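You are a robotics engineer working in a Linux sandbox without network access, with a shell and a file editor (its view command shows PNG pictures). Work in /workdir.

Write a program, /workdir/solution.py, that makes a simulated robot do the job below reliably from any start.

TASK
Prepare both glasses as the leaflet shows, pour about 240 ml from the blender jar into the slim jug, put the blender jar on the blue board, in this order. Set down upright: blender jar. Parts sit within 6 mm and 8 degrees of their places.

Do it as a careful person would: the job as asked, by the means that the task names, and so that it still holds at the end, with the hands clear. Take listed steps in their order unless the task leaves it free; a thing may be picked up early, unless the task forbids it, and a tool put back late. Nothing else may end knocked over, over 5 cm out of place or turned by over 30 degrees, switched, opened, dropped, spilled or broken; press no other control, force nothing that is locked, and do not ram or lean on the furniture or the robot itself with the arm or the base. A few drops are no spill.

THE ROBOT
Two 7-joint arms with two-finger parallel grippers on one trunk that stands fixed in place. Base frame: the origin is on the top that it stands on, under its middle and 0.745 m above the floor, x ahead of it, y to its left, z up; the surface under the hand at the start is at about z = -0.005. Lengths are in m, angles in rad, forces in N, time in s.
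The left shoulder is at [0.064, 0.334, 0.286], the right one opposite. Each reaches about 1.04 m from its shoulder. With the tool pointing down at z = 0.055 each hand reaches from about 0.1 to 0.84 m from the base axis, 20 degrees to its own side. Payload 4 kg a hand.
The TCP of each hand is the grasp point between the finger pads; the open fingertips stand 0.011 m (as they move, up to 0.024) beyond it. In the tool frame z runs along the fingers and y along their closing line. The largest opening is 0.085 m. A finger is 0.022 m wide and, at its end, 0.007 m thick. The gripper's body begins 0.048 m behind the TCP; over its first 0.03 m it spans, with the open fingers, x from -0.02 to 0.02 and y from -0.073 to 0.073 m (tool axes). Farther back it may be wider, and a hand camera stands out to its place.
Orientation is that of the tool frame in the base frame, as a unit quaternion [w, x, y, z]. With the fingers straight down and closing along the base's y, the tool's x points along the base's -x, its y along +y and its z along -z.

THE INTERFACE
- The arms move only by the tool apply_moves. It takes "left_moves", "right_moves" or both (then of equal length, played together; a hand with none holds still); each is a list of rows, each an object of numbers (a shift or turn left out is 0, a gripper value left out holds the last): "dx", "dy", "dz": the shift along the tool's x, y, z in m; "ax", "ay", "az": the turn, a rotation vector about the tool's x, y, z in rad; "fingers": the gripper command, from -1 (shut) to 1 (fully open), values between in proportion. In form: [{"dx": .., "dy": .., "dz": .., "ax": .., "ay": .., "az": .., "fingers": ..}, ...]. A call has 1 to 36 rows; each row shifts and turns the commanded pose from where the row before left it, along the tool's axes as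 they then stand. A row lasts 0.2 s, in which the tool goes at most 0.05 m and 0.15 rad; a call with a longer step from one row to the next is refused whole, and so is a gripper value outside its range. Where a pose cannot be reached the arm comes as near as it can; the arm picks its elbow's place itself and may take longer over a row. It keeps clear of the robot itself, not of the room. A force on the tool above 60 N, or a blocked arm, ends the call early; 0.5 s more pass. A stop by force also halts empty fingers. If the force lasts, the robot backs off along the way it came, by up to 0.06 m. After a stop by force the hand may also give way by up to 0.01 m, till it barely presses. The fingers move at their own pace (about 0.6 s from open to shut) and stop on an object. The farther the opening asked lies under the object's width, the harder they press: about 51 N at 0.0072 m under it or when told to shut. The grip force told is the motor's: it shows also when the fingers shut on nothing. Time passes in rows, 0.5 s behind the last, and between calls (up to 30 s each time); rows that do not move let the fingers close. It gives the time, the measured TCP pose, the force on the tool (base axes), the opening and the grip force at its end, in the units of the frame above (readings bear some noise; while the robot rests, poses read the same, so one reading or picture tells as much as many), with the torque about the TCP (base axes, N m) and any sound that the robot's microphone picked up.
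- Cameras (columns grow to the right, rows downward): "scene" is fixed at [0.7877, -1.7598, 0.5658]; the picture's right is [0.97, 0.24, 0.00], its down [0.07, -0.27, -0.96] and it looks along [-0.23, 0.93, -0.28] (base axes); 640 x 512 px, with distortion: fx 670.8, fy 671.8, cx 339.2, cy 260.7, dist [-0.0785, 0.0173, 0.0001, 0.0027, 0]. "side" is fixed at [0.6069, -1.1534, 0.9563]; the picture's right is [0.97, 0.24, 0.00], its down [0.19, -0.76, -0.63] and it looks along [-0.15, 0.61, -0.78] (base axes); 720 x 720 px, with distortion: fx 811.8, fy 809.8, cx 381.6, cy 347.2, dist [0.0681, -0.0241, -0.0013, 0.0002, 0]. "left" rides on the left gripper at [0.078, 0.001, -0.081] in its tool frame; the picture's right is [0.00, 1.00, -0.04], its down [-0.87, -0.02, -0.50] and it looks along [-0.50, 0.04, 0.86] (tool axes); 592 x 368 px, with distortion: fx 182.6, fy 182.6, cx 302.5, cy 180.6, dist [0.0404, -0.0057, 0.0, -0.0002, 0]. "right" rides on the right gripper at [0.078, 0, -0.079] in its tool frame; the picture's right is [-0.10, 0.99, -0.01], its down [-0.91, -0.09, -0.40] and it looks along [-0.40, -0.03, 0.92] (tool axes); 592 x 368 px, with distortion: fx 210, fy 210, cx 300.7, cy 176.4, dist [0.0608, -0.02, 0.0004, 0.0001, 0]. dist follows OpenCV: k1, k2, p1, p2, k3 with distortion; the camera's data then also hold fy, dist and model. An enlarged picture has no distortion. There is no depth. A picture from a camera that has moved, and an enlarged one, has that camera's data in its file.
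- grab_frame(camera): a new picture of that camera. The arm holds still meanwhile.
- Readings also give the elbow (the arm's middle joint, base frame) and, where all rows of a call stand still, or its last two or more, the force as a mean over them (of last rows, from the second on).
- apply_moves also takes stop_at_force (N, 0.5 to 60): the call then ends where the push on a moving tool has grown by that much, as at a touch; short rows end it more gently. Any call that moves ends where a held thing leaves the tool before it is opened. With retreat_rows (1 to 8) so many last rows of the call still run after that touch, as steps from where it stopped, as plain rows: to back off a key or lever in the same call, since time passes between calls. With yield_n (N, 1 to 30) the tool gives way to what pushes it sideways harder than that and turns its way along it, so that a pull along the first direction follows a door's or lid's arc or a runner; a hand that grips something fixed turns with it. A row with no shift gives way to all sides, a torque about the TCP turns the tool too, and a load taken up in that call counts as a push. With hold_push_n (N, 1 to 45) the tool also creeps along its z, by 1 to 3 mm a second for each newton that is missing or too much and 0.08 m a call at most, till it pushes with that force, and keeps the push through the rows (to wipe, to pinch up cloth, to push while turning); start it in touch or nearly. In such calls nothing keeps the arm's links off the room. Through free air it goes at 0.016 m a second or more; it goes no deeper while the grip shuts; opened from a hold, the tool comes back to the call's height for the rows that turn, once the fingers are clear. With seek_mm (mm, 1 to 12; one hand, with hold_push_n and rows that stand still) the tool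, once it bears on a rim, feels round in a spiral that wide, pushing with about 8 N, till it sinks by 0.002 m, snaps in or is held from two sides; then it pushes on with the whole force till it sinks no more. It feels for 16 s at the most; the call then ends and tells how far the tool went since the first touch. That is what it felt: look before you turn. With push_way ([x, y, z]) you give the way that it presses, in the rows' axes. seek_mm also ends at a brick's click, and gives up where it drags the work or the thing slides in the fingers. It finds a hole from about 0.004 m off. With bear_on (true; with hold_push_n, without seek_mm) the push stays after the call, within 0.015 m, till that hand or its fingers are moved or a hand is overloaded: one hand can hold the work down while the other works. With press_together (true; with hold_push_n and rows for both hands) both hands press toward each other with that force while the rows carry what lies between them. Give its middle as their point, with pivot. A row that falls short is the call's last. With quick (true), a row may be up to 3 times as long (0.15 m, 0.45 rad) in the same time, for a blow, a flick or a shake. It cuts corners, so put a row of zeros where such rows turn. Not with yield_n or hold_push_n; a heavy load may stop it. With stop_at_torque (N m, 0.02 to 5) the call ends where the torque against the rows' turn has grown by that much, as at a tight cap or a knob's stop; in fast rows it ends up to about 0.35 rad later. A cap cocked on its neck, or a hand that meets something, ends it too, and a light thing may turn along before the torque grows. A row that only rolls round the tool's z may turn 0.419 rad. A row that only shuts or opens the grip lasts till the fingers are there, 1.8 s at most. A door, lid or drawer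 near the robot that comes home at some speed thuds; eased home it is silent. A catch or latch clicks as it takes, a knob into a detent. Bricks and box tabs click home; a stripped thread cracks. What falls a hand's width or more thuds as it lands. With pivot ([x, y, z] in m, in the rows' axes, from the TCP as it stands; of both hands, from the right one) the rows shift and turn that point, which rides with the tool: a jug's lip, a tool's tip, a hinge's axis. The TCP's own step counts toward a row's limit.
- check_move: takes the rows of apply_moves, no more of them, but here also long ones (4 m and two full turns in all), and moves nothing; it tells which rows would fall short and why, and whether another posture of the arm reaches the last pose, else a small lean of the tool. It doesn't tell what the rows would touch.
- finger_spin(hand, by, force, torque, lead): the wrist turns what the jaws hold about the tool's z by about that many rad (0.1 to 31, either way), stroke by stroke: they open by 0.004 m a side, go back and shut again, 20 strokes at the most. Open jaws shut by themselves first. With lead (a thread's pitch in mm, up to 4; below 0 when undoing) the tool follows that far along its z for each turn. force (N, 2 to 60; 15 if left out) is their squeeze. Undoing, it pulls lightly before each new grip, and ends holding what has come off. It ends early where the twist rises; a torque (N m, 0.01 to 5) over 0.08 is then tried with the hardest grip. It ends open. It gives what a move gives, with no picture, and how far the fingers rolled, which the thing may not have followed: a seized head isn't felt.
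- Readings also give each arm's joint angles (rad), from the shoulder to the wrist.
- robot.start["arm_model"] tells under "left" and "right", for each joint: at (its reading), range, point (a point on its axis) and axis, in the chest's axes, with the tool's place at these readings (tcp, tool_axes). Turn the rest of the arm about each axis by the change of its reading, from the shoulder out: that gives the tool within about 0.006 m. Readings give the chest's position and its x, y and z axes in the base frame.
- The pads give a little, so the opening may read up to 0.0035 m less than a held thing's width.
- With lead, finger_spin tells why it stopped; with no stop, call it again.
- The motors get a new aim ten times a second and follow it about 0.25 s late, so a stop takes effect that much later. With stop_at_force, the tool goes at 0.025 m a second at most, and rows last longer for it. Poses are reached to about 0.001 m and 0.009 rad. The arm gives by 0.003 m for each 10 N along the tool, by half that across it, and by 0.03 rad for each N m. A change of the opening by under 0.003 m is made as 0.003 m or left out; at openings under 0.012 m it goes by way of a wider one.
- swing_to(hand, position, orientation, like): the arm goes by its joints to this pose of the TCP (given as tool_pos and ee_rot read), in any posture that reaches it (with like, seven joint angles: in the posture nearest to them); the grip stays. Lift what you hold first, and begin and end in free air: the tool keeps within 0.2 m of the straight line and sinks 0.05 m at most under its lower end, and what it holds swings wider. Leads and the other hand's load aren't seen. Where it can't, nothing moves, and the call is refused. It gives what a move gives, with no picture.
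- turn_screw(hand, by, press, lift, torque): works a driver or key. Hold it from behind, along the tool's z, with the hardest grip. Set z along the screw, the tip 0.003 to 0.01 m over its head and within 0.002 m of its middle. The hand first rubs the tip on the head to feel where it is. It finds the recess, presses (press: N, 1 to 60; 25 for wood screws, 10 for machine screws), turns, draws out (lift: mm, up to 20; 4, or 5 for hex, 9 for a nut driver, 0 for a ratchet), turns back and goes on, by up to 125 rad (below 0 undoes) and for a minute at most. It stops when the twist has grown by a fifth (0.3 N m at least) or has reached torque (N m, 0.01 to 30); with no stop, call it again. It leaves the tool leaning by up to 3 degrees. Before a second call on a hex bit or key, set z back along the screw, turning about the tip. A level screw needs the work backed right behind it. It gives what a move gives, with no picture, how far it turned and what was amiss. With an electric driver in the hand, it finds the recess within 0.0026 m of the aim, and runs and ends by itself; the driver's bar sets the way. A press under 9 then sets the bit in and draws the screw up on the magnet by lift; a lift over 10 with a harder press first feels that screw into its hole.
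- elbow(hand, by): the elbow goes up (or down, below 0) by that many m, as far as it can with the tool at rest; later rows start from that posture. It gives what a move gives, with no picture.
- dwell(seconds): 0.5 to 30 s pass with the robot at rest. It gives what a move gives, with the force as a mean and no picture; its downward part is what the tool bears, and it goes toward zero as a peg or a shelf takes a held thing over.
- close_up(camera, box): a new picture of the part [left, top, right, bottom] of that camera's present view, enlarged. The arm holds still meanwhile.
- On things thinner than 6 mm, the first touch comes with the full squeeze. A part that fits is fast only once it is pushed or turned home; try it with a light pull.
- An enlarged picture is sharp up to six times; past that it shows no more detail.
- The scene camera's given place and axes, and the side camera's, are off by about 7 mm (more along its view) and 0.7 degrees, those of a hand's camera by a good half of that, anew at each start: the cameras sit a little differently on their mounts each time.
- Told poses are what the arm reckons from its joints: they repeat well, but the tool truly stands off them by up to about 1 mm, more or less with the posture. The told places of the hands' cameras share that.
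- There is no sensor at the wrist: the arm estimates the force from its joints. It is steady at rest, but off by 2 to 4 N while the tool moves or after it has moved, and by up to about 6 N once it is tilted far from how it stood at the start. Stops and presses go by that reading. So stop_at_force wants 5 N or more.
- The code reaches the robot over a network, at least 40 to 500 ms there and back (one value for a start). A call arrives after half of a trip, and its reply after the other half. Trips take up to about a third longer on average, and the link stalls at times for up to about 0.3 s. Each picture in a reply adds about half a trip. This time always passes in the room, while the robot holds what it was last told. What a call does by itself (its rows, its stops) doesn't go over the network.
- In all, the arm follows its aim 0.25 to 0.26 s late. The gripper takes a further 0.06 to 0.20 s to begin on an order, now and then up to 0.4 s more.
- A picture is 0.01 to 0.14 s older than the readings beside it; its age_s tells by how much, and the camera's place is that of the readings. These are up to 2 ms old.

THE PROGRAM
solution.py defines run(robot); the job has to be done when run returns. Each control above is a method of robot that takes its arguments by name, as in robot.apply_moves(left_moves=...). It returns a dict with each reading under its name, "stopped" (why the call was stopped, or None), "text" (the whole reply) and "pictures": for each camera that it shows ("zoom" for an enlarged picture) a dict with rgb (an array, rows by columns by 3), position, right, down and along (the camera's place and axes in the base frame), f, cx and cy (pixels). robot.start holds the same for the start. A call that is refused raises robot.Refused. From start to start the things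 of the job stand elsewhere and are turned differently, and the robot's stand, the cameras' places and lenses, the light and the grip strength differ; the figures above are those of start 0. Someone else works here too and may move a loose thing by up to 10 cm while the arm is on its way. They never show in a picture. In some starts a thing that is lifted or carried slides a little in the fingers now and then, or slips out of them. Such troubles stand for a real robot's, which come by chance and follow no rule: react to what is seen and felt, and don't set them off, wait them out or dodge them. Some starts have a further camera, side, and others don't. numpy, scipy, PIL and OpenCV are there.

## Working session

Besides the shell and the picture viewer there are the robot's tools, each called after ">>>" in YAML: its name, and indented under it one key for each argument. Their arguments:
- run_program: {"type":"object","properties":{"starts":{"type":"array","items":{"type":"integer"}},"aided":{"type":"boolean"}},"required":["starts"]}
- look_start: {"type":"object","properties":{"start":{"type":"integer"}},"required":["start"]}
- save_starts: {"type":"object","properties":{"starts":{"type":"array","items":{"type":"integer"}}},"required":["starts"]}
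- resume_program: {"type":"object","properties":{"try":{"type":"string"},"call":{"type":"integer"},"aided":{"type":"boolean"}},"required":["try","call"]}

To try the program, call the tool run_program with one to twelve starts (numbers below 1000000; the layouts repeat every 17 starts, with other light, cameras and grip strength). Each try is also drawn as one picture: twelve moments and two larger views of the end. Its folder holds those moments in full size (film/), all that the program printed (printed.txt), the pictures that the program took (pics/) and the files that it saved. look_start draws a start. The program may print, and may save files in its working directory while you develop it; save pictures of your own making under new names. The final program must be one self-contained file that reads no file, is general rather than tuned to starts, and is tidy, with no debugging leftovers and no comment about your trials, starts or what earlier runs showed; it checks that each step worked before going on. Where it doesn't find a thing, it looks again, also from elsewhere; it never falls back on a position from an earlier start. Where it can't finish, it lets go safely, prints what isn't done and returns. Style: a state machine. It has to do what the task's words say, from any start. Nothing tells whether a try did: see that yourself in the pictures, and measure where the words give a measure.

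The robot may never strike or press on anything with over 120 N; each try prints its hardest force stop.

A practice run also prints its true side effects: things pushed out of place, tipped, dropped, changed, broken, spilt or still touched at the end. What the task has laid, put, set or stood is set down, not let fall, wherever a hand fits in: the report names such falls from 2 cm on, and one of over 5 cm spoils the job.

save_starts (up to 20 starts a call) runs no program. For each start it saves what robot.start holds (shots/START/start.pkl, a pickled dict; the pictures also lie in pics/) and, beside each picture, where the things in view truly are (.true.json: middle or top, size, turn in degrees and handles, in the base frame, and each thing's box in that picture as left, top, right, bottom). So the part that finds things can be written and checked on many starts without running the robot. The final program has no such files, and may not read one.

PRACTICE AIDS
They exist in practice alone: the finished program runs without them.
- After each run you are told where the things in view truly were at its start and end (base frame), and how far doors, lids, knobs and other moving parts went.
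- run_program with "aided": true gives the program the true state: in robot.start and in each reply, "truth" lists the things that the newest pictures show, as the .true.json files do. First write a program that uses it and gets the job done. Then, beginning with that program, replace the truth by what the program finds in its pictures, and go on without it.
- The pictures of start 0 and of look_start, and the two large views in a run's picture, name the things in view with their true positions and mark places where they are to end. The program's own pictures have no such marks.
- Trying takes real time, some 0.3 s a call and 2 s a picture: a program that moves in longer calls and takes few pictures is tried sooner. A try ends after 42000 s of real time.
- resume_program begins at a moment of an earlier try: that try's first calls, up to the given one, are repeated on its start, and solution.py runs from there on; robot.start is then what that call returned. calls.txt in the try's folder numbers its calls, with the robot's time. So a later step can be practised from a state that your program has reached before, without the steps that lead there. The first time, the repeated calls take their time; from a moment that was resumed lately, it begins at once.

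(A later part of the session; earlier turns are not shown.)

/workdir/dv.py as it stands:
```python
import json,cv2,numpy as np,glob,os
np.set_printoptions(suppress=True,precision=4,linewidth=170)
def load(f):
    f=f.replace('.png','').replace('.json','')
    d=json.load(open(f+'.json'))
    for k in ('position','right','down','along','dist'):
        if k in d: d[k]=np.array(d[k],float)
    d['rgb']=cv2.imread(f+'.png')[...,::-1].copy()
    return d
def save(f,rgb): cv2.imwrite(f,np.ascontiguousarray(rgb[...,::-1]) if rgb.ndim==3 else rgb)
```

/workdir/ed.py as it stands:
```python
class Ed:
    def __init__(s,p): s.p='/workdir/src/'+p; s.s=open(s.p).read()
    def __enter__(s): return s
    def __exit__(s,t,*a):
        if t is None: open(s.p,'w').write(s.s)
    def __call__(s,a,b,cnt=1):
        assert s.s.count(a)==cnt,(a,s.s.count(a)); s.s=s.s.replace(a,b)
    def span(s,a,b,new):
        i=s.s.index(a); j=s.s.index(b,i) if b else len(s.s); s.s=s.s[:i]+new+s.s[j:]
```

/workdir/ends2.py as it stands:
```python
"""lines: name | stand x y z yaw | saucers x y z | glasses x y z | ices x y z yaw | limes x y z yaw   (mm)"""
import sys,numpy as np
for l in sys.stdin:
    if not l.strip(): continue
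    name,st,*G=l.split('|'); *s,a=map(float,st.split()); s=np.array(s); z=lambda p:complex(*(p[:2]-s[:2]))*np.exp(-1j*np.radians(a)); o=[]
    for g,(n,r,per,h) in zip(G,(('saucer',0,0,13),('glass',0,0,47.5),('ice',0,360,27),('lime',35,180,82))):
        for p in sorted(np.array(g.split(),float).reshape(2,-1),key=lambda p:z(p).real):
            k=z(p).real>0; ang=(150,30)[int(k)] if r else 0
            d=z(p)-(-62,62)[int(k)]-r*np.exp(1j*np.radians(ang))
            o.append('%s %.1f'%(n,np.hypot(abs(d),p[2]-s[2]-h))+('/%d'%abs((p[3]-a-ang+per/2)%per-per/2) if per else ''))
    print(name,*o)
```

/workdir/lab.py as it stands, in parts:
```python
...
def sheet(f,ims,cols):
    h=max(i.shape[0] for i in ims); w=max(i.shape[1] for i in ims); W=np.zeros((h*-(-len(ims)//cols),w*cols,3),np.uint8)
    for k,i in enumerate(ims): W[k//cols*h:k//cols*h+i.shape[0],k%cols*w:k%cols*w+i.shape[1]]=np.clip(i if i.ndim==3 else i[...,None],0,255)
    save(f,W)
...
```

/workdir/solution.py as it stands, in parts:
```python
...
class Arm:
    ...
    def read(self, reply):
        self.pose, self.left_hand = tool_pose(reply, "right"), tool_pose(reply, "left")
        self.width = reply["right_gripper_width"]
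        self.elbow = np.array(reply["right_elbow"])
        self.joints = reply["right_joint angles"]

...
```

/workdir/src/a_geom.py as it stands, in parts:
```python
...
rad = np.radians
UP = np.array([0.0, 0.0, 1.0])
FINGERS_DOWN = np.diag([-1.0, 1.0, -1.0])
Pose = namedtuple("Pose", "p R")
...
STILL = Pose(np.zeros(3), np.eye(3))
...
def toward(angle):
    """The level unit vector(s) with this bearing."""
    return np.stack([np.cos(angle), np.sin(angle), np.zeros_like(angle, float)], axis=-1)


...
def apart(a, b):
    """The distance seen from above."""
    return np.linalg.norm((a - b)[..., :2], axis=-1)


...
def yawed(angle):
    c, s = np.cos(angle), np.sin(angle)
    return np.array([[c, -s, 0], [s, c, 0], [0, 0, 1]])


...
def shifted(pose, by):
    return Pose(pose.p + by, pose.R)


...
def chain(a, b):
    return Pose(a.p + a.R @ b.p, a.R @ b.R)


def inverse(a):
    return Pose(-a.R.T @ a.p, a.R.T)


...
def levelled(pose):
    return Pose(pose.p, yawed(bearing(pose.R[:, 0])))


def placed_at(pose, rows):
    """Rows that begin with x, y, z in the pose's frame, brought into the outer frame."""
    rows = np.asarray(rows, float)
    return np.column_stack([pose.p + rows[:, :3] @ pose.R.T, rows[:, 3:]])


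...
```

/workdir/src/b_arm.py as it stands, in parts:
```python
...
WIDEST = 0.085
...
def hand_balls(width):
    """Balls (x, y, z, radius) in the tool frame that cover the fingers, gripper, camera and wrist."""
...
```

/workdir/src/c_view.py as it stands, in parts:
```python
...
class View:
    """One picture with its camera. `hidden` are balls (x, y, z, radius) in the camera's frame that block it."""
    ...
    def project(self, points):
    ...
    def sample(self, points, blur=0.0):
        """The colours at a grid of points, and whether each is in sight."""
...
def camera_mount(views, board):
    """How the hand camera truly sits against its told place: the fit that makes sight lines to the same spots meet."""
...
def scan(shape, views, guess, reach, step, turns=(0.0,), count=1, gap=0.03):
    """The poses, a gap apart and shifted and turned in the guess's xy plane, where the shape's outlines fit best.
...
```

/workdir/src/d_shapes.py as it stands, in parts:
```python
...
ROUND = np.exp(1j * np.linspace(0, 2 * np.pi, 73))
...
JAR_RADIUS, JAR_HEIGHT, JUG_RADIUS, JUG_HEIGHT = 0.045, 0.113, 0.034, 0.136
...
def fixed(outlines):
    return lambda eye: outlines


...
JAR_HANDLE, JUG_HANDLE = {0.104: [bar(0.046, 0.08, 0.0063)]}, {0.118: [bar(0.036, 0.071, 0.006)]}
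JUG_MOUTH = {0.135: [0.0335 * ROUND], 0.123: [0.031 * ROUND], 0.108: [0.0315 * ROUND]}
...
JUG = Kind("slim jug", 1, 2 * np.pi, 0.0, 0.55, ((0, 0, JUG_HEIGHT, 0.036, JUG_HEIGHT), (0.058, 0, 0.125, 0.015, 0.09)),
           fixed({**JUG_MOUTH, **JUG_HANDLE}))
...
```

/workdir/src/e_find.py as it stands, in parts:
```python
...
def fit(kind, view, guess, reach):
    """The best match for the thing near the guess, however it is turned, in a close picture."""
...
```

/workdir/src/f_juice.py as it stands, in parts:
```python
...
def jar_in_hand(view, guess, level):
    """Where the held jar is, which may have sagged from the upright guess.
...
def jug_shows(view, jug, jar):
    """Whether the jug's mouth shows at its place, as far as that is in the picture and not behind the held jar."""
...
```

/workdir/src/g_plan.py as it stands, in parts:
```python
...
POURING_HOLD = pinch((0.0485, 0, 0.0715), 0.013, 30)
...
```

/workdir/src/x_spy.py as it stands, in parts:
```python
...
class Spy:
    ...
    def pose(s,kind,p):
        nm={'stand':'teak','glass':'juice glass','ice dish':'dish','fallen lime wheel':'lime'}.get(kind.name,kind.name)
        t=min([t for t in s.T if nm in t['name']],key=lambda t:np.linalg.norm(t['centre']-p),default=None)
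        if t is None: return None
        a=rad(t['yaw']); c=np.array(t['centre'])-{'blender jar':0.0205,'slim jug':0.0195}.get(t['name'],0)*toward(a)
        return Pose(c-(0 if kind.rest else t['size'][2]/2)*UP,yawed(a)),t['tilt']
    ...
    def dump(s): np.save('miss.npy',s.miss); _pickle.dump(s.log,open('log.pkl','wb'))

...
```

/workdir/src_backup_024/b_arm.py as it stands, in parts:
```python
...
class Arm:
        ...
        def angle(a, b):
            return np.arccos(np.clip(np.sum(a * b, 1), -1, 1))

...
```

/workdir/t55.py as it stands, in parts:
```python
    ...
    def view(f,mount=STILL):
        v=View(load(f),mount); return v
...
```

```bash
cd /workdir && python ends2.py <<'E'
320|441 -570 17 -57|474 -623 30 406 -519 30|406 -518 64 473 -623 64|473 -624 44 -58 404 -519 44 -57|404 -483 99 93 504 -637 99 153
321|499 -560 10 -44|545 -604 23 455 -517 23|456 -517 57 546 -604 57|545 -606 37 -46 454 -517 37 -46|448 -483 92 106 579 -614 92 -14
322|479 -588 18 -46|521 -634 31 434 -544 31|435 -544 65 521 -632 65|434 -544 45 -46 521 -632 45 -46|427 -510 100 104 555 -641 100 -16
323|495 -567 15 -46|539 -611 28 452 -523 28|452 -522 62 540 -613 62|452 -522 42 -46 540 -615 42 -44|444 -488 97 105 573 -622 97 -16
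324|483 -570 10 -54|520 -619 23 447 -520 23|448 -518 57 521 -620 57|523 -622 37 -54 450 -519 37 -54|445 -483 92 96 553 -634 92 156
325|484 -552 13 -54|521 -603 26 447 -503 26|449 -501 60 522 -602 60|522 -603 40 -53 448 -500 40 -54|446 -466 95 96 553 -616 95 156
326|469 -560 12 -47|513 -605 25 427 -516 25|428 -516 60 512 -606 60|426 -517 39 -47 512 -607 39 -45|420 -483 94 103 545 -617 94 163
E
ls runs/054_start320/pics | grep png | sort -n | tail -95 | tr '\n' ' '; sed -n 1,60p lab.py
```

```text
320 saucer 1.6 saucer 1.3 glass 1.3 glass 2.1 ice 3.4/0 ice 2.7/1 lime 1.4/0 lime 2.1/0
321 saucer 0.6 saucer 1.7 glass 1.7 glass 2.6 ice 0.4/2 ice 3.2/2 lime 3.3/0 lime 2.9/0
322 saucer 2.0 saucer 1.8 glass 1.2 glass 1.3 ice 2.0/0 ice 1.2/0 lime 0.7/0 lime 1.4/0
323 saucer 0.6 saucer 1.1 glass 0.6 glass 2.4 ice 0.4/0 ice 3.9/2 lime 0.7/1 lime 1.5/0
324 saucer 0.5 saucer 1.3 glass 2.4 glass 1.6 ice 3.5/0 ice 4.0/0 lime 2.9/0 lime 1.6/0
325 saucer 1.3 saucer 1.0 glass 1.7 glass 1.6 ice 1.9/0 ice 1.8/1 lime 2.3/0 lime 0.7/0
326 saucer 1.4 saucer 1.8 glass 1.9 glass 1.1 ice 2.5/0 ice 1.8/2 lime 2.7/0 lime 1.4/0
163_zoom.png 175_zoom.png 176_zoom.png 178_zoom.png 179_zoom.png 181_zoom.png 184_zoom.png 197_zoom.png 198_zoom.png 200_zoom.png 201_zoom.png 203_zoom.png 204_zoom.png 207_zoom.png 208_zoom.png 210_zoom.png 211_zoom.png 213_zoom.png 215_zoom.png 217_zoom.png 220_zoom.png 222_zoom.png 224_zoom.png 228_right.png 233_right.png 246_right.png 248_right.png 250_right.png 252_right.png 254_right.png 256_right.png 258_right.png 261_right.png 265_zoom.png 267_zoom.png 272_zoom.png 274_zoom.png 276_zoom.png 278_zoom.png 282_right.png 287_right.png 298_right.png 300_right.png 302_right.png 304_right.png 306_right.png 309_right.png 311_right.png 313_right.png 317_zoom.png 319_zoom.png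 324_zoom.png 326_zoom.png 328_zoom.png 330_zoom.png 334_right.png 339_right.png 351_right.png 353_right.png 355_right.png 357_right.png 359_right.png 361_right.png 363_right.png 365_right.png 370_zoom.png 372_zoom.png 376_zoom.png 378_zoom.png 380_zoom.png 382_zoom.png 387_right.png 392_right.png 404_right.png 406_right.png 408_right.png 410_right.png 412_right.png 414_right.png 416_right.png 418_right.png 423_zoom.png 425_zoom.png 429_zoom.png 431_zoom.png 433_zoom.png 435_zoom.png 439_right.png 444_right.png 454_zoom.png 456_zoom.png 461_zoom.png 463_zoom.png 465_zoom.png 467_zoom.png import glob,pickle,time,sys
for f in sorted(glob.glob('/workdir/src/[a-w]_*.py')): exec(compile(open(f).read(),f,'exec'))
from dv import load,save
def tool(e):
    w,x,y,z=e['rot']; return Pose(np.array(e['pos']),Rotation.from_quat([x,y,z,w]).as_matrix())
def entries(run):
    L=pickle.load(open(run+'/log.pkl','rb')); F=[f for f in sorted(glob.glob(run+'/pics/*.png')) if '/000_' not in f]
    for e,f in zip(L,F): e['file']=f
    return L[:len(F)]
def mkview(e,mount=STILL):
    d=load(e['file']); cam=chain(inverse(Pose(d['position'],np.c_[d['right'],d['down'],d['along']])),tool(e))
    b=hand_balls(e['width']); b=b[b[:,2]>-0.085]
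    return View(d,mount,np.c_[b[:,:3]@cam.R.T+cam.p,b[:,3]+0.004])
def tr(e,name): return sorted([t for t in e['truth'] if name in t['name']],key=lambda t:t['centre'][0])
def board(L):
    b=tr(L[0],'blue board')[0]; return Pose(at_height(b['centre'],b['foot_top_z'][1]),yawed(rad(b['yaw'])))
RUNS=sorted(glob.glob('runs/012_*')+glob.glob('runs/018_*'))
def mounted(run):
    import os
    f='tmp/'+run.split('/')[1]+'.mount'; L=entries(run)
    if not os.path.exists(f): pickle.dump(tuple(camera_mount([mkview(e) for e in L if e['tag']=='survey'][:6],board(L))),open(f,'wb'))
    return L,Pose(*pickle.load(open(f,'rb')))
def sheet(f,ims,cols):
    h=max(i.shape[0] for i in ims); w=max(i.shape[1] for i in ims); W=np.zeros((h*-(-len(ims)//cols),w*cols,3),np.uint8)
    for k,i in enumerate(ims): W[k//cols*h:k//cols*h+i.shape[0],k%cols*w:k%cols*w+i.shape[1]]=np.clip(i if i.ndim==3 else i[...,None],0,255)
    save(f,W)
def tpose(t,z0=None):
    a=rad(t['yaw']); c=np.array(t['centre'])-{'blender jar':0.0205,'slim jug':0.0195}.get(t['name'],0)*toward(a)
    return Pose(c if z0 is None else at_height(c,z0),yawed(a))
def target(e,v,name):
    T=tr(e,name); h,w=v.rgb.shape[:2]
    return min(T,key=lambda t:np.linalg.norm(v.project(np.array(t['centre']))-[w/2,h/2]))

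KN={k.name:k for k in (STAND,SAUCER,GLASS,DISH,ICE,LIME,JAR,JUG)}
TN={'stand':'teak','glass':'juice glass','ice dish':'dish'}
def true_pose(e,kind,p):
    t=min(tr(e,TN.get(kind.name,kind.name)),key=lambda t:np.linalg.norm(t['centre']-p)); q=tpose(t)
    return shifted(q,-(0 if kind.rest else t['size'][2]/2)*UP)
```

```bash
cd /workdir && cat > t70.py <<'E'
from lab import *
r='runs/054_start320/pics/'
jug=Pose(np.array([0.559,-0.518,0.009])-0.0195*toward(rad(-96)),yawed(rad(-96)))
ims=[]
for n in (233,287,339,392,444):
    d=load(r+'%d_right.png'%n); v=View(d)
    m=scan(fixed(JUG_MOUTH),[v],jug,0.004,0.001)[0]; m2=scan(fixed(JUG_MOUTH),[v],jug,0.015,0.001)[0]; m3=scan(JUG.shape,[v],jug,0.015,0.001)[0]
    print(n,round(m.score,3),np.round((m.pose.p-jug.p)*1e3,1),round(m2.score,3),np.round((m2.pose.p-jug.p)*1e3,1),round(m3.score,3),np.round((m3.pose.p-jug.p)*1e3,1),v.focal)
    im=cv2.resize(v.rgb,None,fx=1.5,fy=1.5,interpolation=cv2.INTER_CUBIC)
    if n in(287,444):
        for p in v.project(jug.p+0.135*UP+0.0335*toward(np.angle(ROUND[::2]))): cv2.circle(im,tuple(int(x) for x in p*1.5),1,(255,0,0),-1)
    ims.append(im)
sheet('tmp/pick.png',[ims[0],ims[1],ims[3],ims[4]],2)
E
python t70.py
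```

```text
233 -0.008 [2.7 0.7 0. ] 0.075 [13.   2.7 -0. ] 0.125 [ 0.9 -8.4  0. ] [207.5 207.7]
287 0.043 [0.9 3.9 0. ] 0.132 [ 3.  -9.1  0. ] 0.185 [ 0.8 -9.4 -0. ] [207.5 207.7]
339 -0.046 [ 2.3 -2.9  0. ] 0.058 [ 7.3 -7.4 -0. ] 0.126 [ 0.4 -8.2  0. ] [207.5 207.7]
392 -0.023 [1.6 0.7 0. ] 0.092 [ 2.5 -8.1 -0. ] 0.146 [ 0.6 -8.2  0. ] [207.5 207.7]
444 0.036 [-3.6  4.4  0. ] 0.192 [ 2.3 -8.1  0. ] 0.217 [ 1.5 -8.3 -0. ] [207.5 207.7]
```

View /workdir/tmp/pick.png

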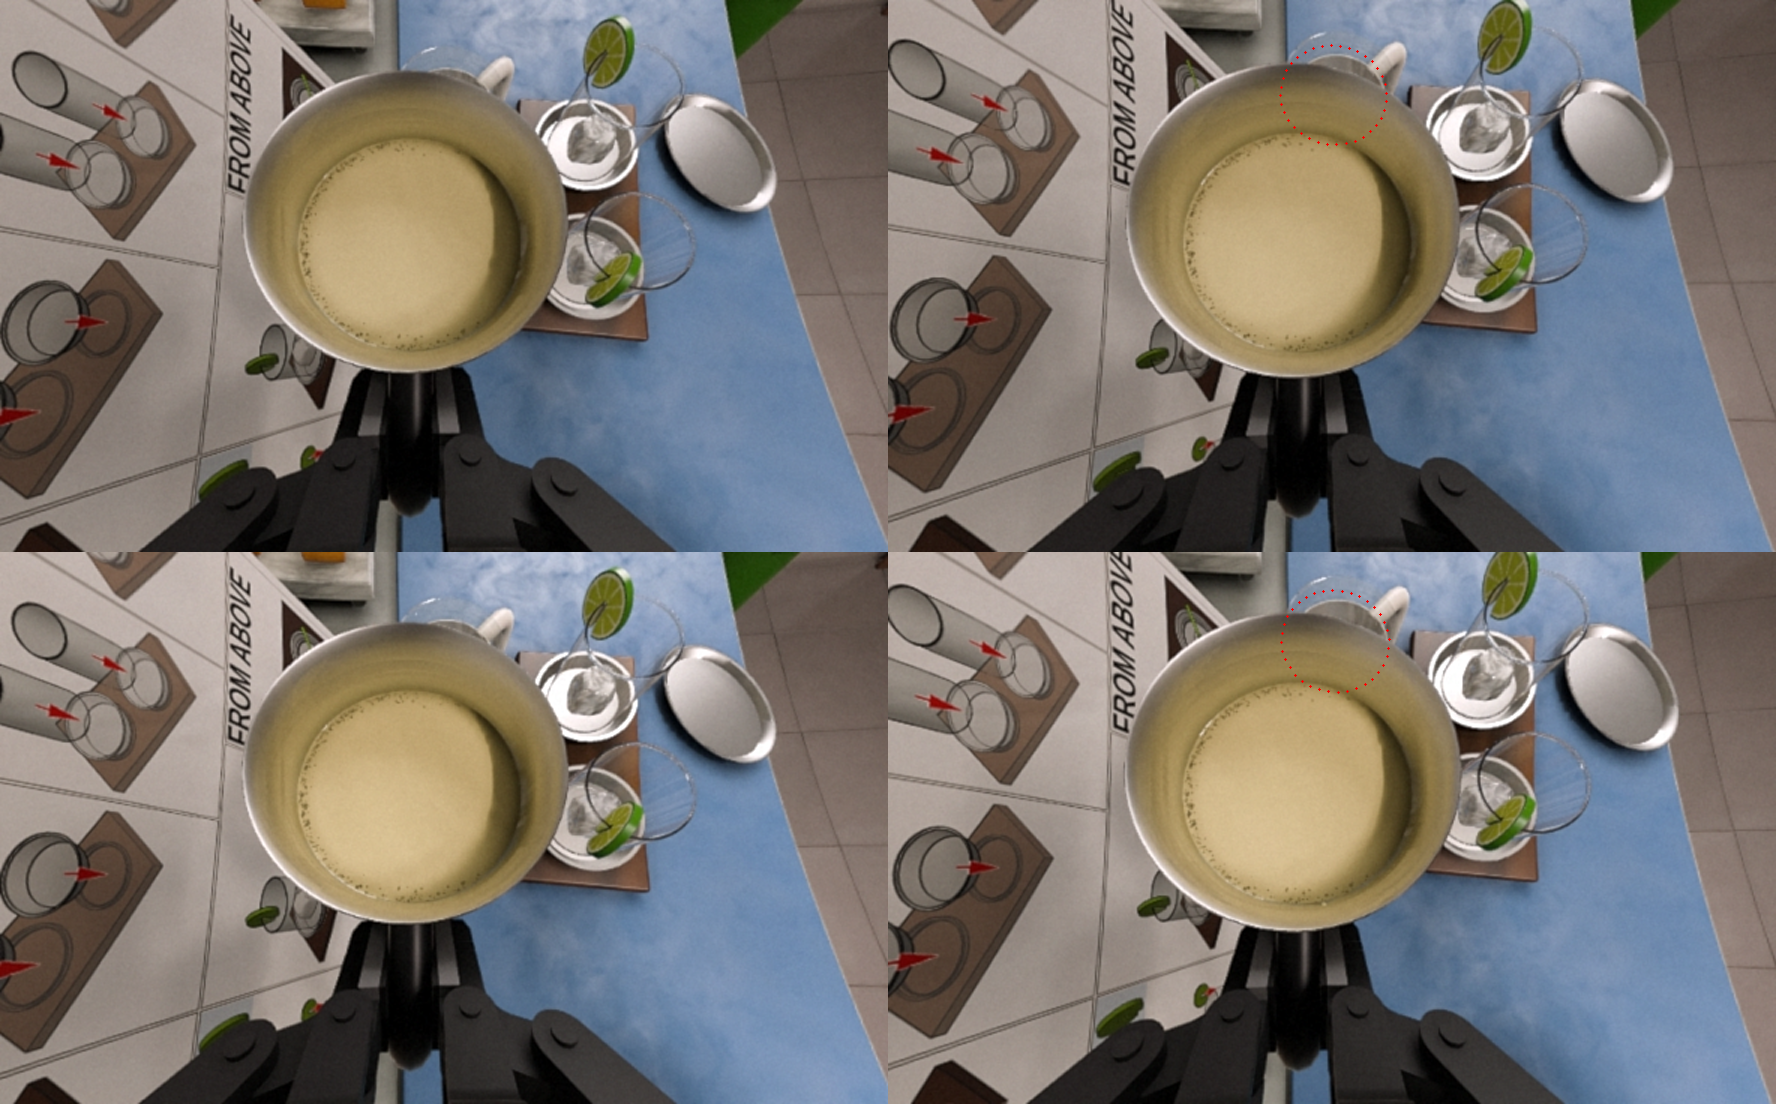

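```bash
cd /workdir && cat > t71.py <<'E'
from lab import *
import os
Z={310:-2,311:0,312:-3,313:1,314:2,315:-1,316:4,317:6,318:3,319:1,320:3,321:-4,322:4,323:1,324:-4,325:-1,326:-2}
J={310:(617,-534,136),311:(594,-513,-179),312:(598,-482,-59),313:(647,-489,158),314:(571,-537,148),315:(623,-546,164),316:(581,-565,-90),317:(619,-488,119),318:(599,-530,179),319:(566,-558,-63),320:(559,-518,-96),321:(638,-518,137),322:(610,-545,-176),323:(622,-522,143),324:(590,-529,148),325:(596,-493,178),326:(588,-512,-172)}
out=[]
for s in Z:
    r=glob.glob('runs/05[34]_start%d'%s)[0]
    F=sorted(glob.glob(r+'/pics/*.png'),key=lambda f:int(f.split('/')[-1].split('_')[0])); F=[f for f in F if '/000_' not in f and 'scene' not in f]
    v0=View(load(r+'/pics/000_right.png')); place=Pose(np.array([0.078,0,-0.079]),FINGERS_DOWN.T@v0.told.R)
    b=hand_balls(WIDEST)+(0,0,0,0.004); hid=placed_at(inverse(place),b[b[:,2]>-0.085])
    z=Z[s]/1000+0.0065; x,y,a=J[s]
    mount=camera_mount([View(load(f),STILL,hid) for f in F[1:9]],Pose(np.array([0.46,-0.57,z]),yawed(rad(-47))))
    true=Pose(np.array([x/1e3,y/1e3,z])-0.0195*toward(rad(a)),yawed(rad(a)))
    for i in range(3,len(F)-1):
        if 'right' in F[i] and 'right' in F[i-1] and 'zoom' in F[i-2]:
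            v=View(load(F[i]),mount)
            if v.pose.p[2]-z<0.2 or View(load(F[i-1])).pose.p[2]-z>0.27: continue
            zs=[View(load(f),mount) for f in F[i-6:i-2] if 'zoom' in f]; zs=[w for w in zs if apart(w.pose.p,true.p)<0.03]
            jug=fit(JUG,zs[-1],true,0.02).pose
            tool_=chain(v.told,inverse(place)); jar,sc=jar_in_hand(v,levelled(chain(tool_,inverse(POURING_HOLD))),0.09)
            out.append((s,F[i],tuple(mount),tuple(jug),tuple(jar)))
            print(s,F[i][-13:],np.round((jug.p-true.p)*1e3,1),round(sc,2),jug_shows(v,jug,jar),flush=True)
pickle.dump(out,open('tmp/aims.pkl','wb'))
E
timeout 570 python t71.py
```

```text
310 330_right.png [-0.3 -1.2  0. ] 0.32 True
311 299_right.png [-0.6  0.5  0. ] 0.35 True
312 331_right.png [-1.3  0.6 -0. ] 0.34 True
313 297_right.png [ 0.5 -1.5 -0. ] 0.16 True
314 256_right.png [-0.3 -1.3  0. ] 0.38 True
315 307_right.png [-0.3 -0.4  0. ] 0.26 True
316 273_right.png [1.6 1.1 0. ] 0.37 True
317 318_right.png [-1.  -1.4 -0. ] 0.42 True
318 384_right.png [ 0.6 -1.  -0. ] 0.17 True
319 282_right.png [-0.7  0.1 -0. ] 0.12 True
320 233_right.png [-0.5  0.5  0. ] 0.36 False
320 287_right.png [-0.5  0.3  0. ] 0.35 False
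320 339_right.png [-0.5  0.4  0. ] 0.24 False
320 392_right.png [-0.5  0.4 -0. ] 0.36 False
320 444_right.png [-0.6  0.4  0. ] 0.36 False
321 319_right.png [-0.1 -0.3  0. ] 0.39 True
322 317_right.png [ 0.1 -0.2  0. ] 0.39 True
323 289_right.png [ 1.  -1.3 -0. ] 0.25 True
324 269_right.png [ 0.5 -0.3 -0. ] 0.17 True
325 285_right.png [-0.  -0.5 -0. ] 0.16 True
326 317_right.png [ 1.1 -0.7 -0. ] 0.38 True
```

```bash
cd /workdir && cat > t72.py <<'E'
from lab import *
A=pickle.load(open('tmp/aims.pkl','rb'))
def share_of(view,jug,jar,outl):
    eye, mouth = view.pose.p, jar.p + JAR_HEIGHT * jar.R[:, 2]
    P=[]
    for z,ls in outl.items():
        for l in ls:
            run=np.r_[0,np.cumsum(abs(np.diff(l)))]; q=np.interp(np.arange(0,run[-1],0.002),run,l); P.append(np.c_[q.real,q.imag,0*q.real+z])
    rim=placed_at(jug,np.vstack(P))
    free = apart(eye + (rim - eye) * (mouth - eye)[2] / (rim - eye)[:, 2:], mouth) > JAR_RADIUS + 0.002
    return np.mean(view.sample(rim[None])[1] * free)
ims=[]
for s,f,m,jug,jar in A:
    v=View(load(f),Pose(*m)); jug,jar=Pose(*jug),Pose(*jar); o=[]
    for outl in (JUG_MOUTH,{**JUG_MOUTH,**JUG_HANDLE}):
        def sc(j): return scan(fixed(outl),[v],j,0.004,0.001)[0].score, share_of(v,j,jar,outl)
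        t,sh=sc(jug); F=np.array([sc(shifted(jug,d*toward(a))) for d in (0.02,0.035,0.06) for a in rad(np.arange(0,360,30))])
        vis=F[:,1]>0.2
        o.append('sc %.2f share %.2f thr %.2f ratio %.2f | false pass %2d/%2d max ratio %.2f'%(t,sh,.45*(sh-.1),t/max(sh-.1,.01),np.sum(F[vis,0]>.45*(F[vis,1]-.1)),vis.sum(),max(F[vis,0]/(F[vis,1]-.1),default=0)))
    print(s,' || '.join(o)); ims.append(cv2.resize(v.rgb,None,fx=.65,fy=.65,interpolation=cv2.INTER_AREA))
sheet('tmp/pick.png',ims[:11]+ims[15:],5)
E
python t72.py
```

```text
310 sc 0.29 share 0.28 thr 0.08 ratio 1.58 | false pass  8/21 max ratio 1.00 || sc 0.31 share 0.36 thr 0.12 ratio 1.16 | false pass  7/25 max ratio 0.79
311 sc 0.51 share 0.67 thr 0.26 ratio 0.89 | false pass  0/34 max ratio 0.43 || sc 0.52 share 0.71 thr 0.27 ratio 0.86 | false pass  0/34 max ratio 0.39
312 sc 0.14 share 0.14 thr 0.02 ratio 4.06 | false pass  4/10 max ratio 0.77 || sc 0.13 share 0.12 thr 0.01 ratio 6.40 | false pass  3/ 9 max ratio 0.79
313 sc 0.87 share 0.78 thr 0.30 ratio 1.29 | false pass  5/34 max ratio 1.85 || sc 0.84 share 0.80 thr 0.32 ratio 1.20 | false pass  3/35 max ratio 1.34
314 sc 0.58 share 0.83 thr 0.33 ratio 0.80 | false pass  0/35 max ratio 0.38 || sc 0.57 share 0.85 thr 0.34 ratio 0.76 | false pass  0/35 max ratio 0.40
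315 sc 0.26 share 0.30 thr 0.09 ratio 1.27 | false pass  5/22 max ratio 1.12 || sc 0.30 share 0.38 thr 0.13 ratio 1.07 | false pass  5/27 max ratio 0.70
316 sc 0.32 share 0.37 thr 0.12 ratio 1.18 | false pass 10/29 max ratio 1.19 || sc 0.31 share 0.35 thr 0.11 ratio 1.25 | false pass 10/29 max ratio 1.28
317 sc 0.57 share 0.57 thr 0.21 ratio 1.19 | false pass  6/30 max ratio 0.74 || sc 0.59 share 0.59 thr 0.22 ratio 1.19 | false pass  5/30 max ratio 0.68
318 sc 0.58 share 0.76 thr 0.30 ratio 0.88 | false pass  4/35 max ratio 0.69 || sc 0.60 share 0.79 thr 0.31 ratio 0.87 | false pass  1/34 max ratio 0.53
319 sc 0.15 share 0.04 thr -0.03 ratio 14.91 | false pass  1/ 2 max ratio 0.73 || sc 0.13 share 0.04 thr -0.03 ratio 13.23 | false pass  1/ 2 max ratio 0.72
320 sc 0.10 share 0.21 thr 0.05 ratio 0.86 | false pass  0/21 max ratio 0.36 || sc 0.19 share 0.30 thr 0.09 ratio 0.95 | false pass  0/24 max ratio 0.32
320 sc 0.13 share 0.24 thr 0.06 ratio 0.93 | false pass  0/22 max ratio 0.36 || sc 0.20 share 0.32 thr 0.10 ratio 0.89 | false pass  0/24 max ratio 0.29
320 sc 0.06 share 0.12 thr 0.01 ratio 2.73 | false pass  1/20 max ratio 0.47 || sc 0.15 share 0.21 thr 0.05 ratio 1.39 | false pass  0/20 max ratio 0.36
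320 sc 0.09 share 0.21 thr 0.05 ratio 0.80 | false pass  0/22 max ratio 0.32 || sc 0.18 share 0.30 thr 0.09 ratio 0.88 | false pass  0/24 max ratio 0.29
320 sc 0.17 share 0.26 thr 0.07 ratio 1.01 | false pass  0/24 max ratio 0.33 || sc 0.25 share 0.35 thr 0.11 ratio 1.02 | false pass  0/25 max ratio 0.32
321 sc 0.57 share 0.71 thr 0.27 ratio 0.93 | false pass  1/34 max ratio 0.58 || sc 0.53 share 0.74 thr 0.29 ratio 0.82 | false pass  1/34 max ratio 0.51
322 sc 0.54 share 0.60 thr 0.22 ratio 1.08 | false pass  4/30 max ratio 0.53 || sc 0.58 share 0.64 thr 0.24 ratio 1.07 | false pass  1/32 max ratio 0.48
323 sc 0.52 share 0.51 thr 0.19 ratio 1.26 | false pass  1/29 max ratio 0.61 || sc 0.52 share 0.57 thr 0.21 ratio 1.10 | false pass  1/30 max ratio 0.58
324 sc 0.65 share 0.81 thr 0.32 ratio 0.92 | false pass  0/35 max ratio 0.38 || sc 0.66 share 0.83 thr 0.33 ratio 0.90 | false pass  0/35 max ratio 0.39
325 sc 0.51 share 0.52 thr 0.19 ratio 1.23 | false pass  4/30 max ratio 0.51 || sc 0.54 share 0.57 thr 0.21 ratio 1.14 | false pass  2/32 max ratio 1.05
326 sc 0.61 share 0.65 thr 0.25 ratio 1.10 | false pass  3/33 max ratio 1.06 || sc 0.64 share 0.69 thr 0.27 ratio 1.08 | false pass  2/33 max ratio 0.81
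```

View /workdir/tmp/pick.png

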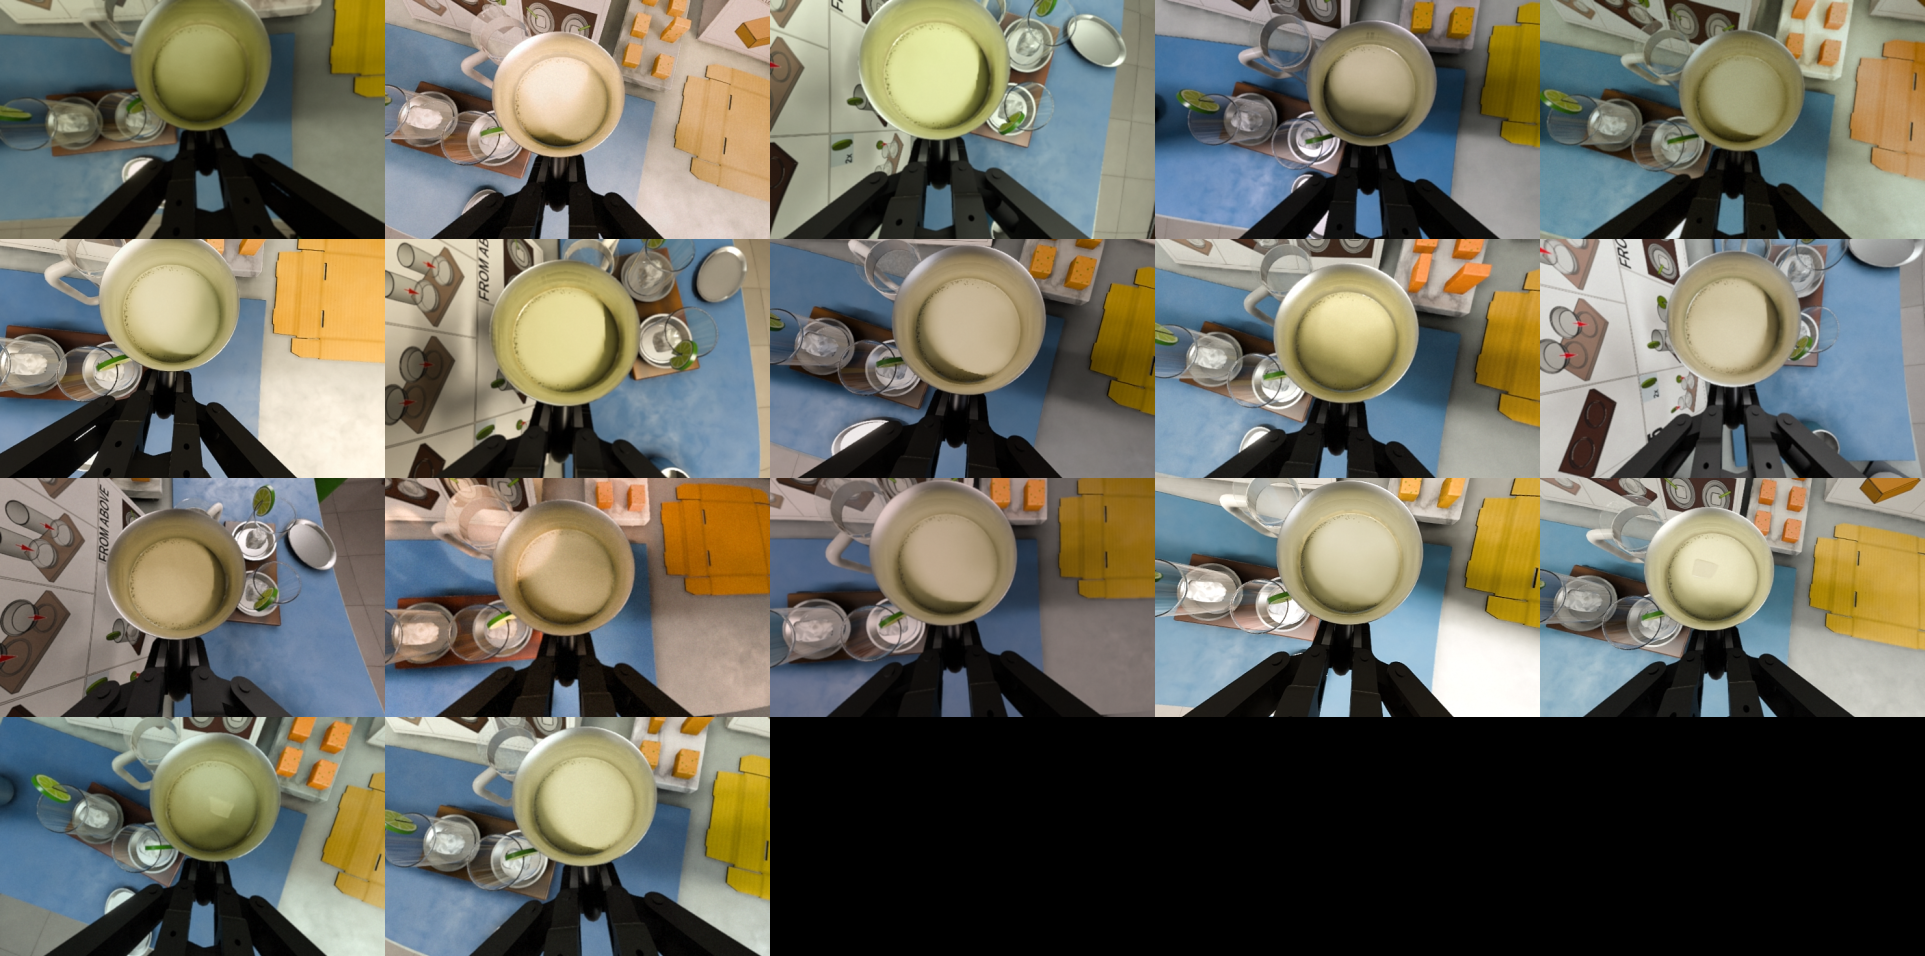

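```bash
cd /workdir && PYTHONPATH=. python - <<'E'
from ed import Ed
with Ed('c_view.py') as e:
    e('''def stencil(lines, cells, step):
    """Polylines (complex x + iy) drawn the way `edges` would show them."""
''','''def dotted(line, gap):
    """Evenly spaced points along a polyline (complex x + iy)."""
    lengths = np.r_[0, np.cumsum(np.abs(np.diff(line)))]
    return np.interp(np.arange(0, lengths[-1], gap), lengths, line)


def stencil(lines, cells, step):
    """Polylines drawn the way `edges` would show them."""
''')
    e('''        run = np.r_[0, np.cumsum(np.abs(np.diff(line)))]
        points = np.interp(np.arange(0, run[-1], step / 3), run, line) / step
''','''        points = dotted(line, step / 3) / step
''')
with Ed('d_shapes.py') as e:
    e('JUG_MOUTH = {0.135: [0.0335 * ROUND], 0.123: [0.031 * ROUND], 0.108: [0.0315 * ROUND]}','JUG_OUTLINES = {0.135: [0.0335 * ROUND], 0.123: [0.031 * ROUND], 0.108: [0.0315 * ROUND], **JUG_HANDLE}')
    e('fixed({**JUG_MOUTH, **JUG_HANDLE}))','fixed(JUG_OUTLINES))')
with Ed('f_juice.py') as e:
    e('''    """Whether the jug's mouth shows at its place, as far as that is in the picture and not behind the held jar."""''','''    """Whether the jug shows at its place, as far as it is in the picture and not behind the held jar."""''')
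    e('''    rim = jug.p + JUG_HEIGHT * UP + JUG_RADIUS * toward(np.angle(ROUND))
    free = apart(eye + (rim - eye) * (mouth - eye)[2] / (rim - eye)[:, 2:], mouth) > JAR_RADIUS + 0.002
    share = np.mean(view.sample(rim[None])[1] * free)
    return scan(fixed(JUG_MOUTH), [view], jug, 0.004, 0.001)[0].score > 0.45 * (share - 0.1)
''','''    points = placed_at(jug, [(spot.real, spot.imag, z) for z, lines in JUG_OUTLINES.items()
                             for line in lines for spot in dotted(line, 0.002)])
    free = apart(eye + (points - eye) * (mouth - eye)[2] / (points - eye)[:, 2:], mouth) > JAR_RADIUS + 0.002
    share = np.mean(view.sample(points[None])[1] * free)
    return scan(JUG.shape, [view], jug, 0.004, 0.001)[0].score > 0.45 * (share - 0.1)
''')
E
./build.sh; grep -n JUG_MOUTH solution.py; awk 'length>120' solution.py; diff tmp/final_053.py solution.py
python - <<'E'
import sys; sys.path.insert(0,'/workdir')
from lab import *
for s,f,m,jug,jar in pickle.load(open('tmp/aims.pkl','rb')):
    print(s,jug_shows(View(load(f),Pose(*m)),Pose(*jug),Pose(*jar)),end='; ')
import re,collections
t=open('solution.py').read(); c=collections.Counter(re.findall(r'[A-Za-z_]\w*',t))
print('\nunused:',[n for n in set(re.findall(r'def (\w+)',t))|set(re.findall(r'\b[A-Z][A-Z_]{2,}\b',t)) if c[n]<2])
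E
```

```text
426a427,432
> def dotted(line, gap):
>     """Evenly spaced points along a polyline (complex x + iy)."""
>     lengths = np.r_[0, np.cumsum(np.abs(np.diff(line)))]
>     return np.interp(np.arange(0, lengths[-1], gap), lengths, line)
> 
> 
428c434
<     """Polylines (complex x + iy) drawn the way `edges` would show them."""
---
>     """Polylines drawn the way `edges` would show them."""
431,432c437
<         run = np.r_[0, np.cumsum(np.abs(np.diff(line)))]
<         points = np.interp(np.arange(0, run[-1], step / 3), run, line) / step
---
>         points = dotted(line, step / 3) / step
522c527
< JUG_MOUTH = {0.135: [0.0335 * ROUND], 0.123: [0.031 * ROUND], 0.108: [0.0315 * ROUND]}
---
> JUG_OUTLINES = {0.135: [0.0335 * ROUND], 0.123: [0.031 * ROUND], 0.108: [0.0315 * ROUND], **JUG_HANDLE}
527c532
<            fixed({**JUG_MOUTH, **JUG_HANDLE}))
---
>            fixed(JUG_OUTLINES))
729c734
<     """Whether the jug's mouth shows at its place, as far as that is in the picture and not behind the held jar."""
---
>     """Whether the jug shows at its place, as far as it is in the picture and not behind the held jar."""
731,734c736,740
<     rim = jug.p + JUG_HEIGHT * UP + JUG_RADIUS * toward(np.angle(ROUND))
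<     free = apart(eye + (rim - eye) * (mouth - eye)[2] / (rim - eye)[:, 2:], mouth) > JAR_RADIUS + 0.002
<     share = np.mean(view.sample(rim[None])[1] * free)
<     return scan(fixed(JUG_MOUTH), [view], jug, 0.004, 0.001)[0].score > 0.45 * (share - 0.1)
---
>     points = placed_at(jug, [(spot.real, spot.imag, z) for z, lines in JUG_OUTLINES.items()
>                              for line in lines for spot in dotted(line, 0.002)])
>     free = apart(eye + (points - eye) * (mouth - eye)[2] / (points - eye)[:, 2:], mouth) > JAR_RADIUS + 0.002
>     share = np.mean(view.sample(points[None])[1] * free)
>     return scan(JUG.shape, [view], jug, 0.004, 0.001)[0].score > 0.45 * (share - 0.1)
310 True; 311 True; 312 True; 313 True; 314 True; 315 True; 316 True; 317 True; 318 True; 319 True; 320 True; 320 True; 320 True; 320 True; 320 True; 321 True; 322 True; 323 True; 324 True; 325 True; 326 True; 
unused: ['TCP', 'TM_CCORR', 'BORDER_REPLICATE']
```

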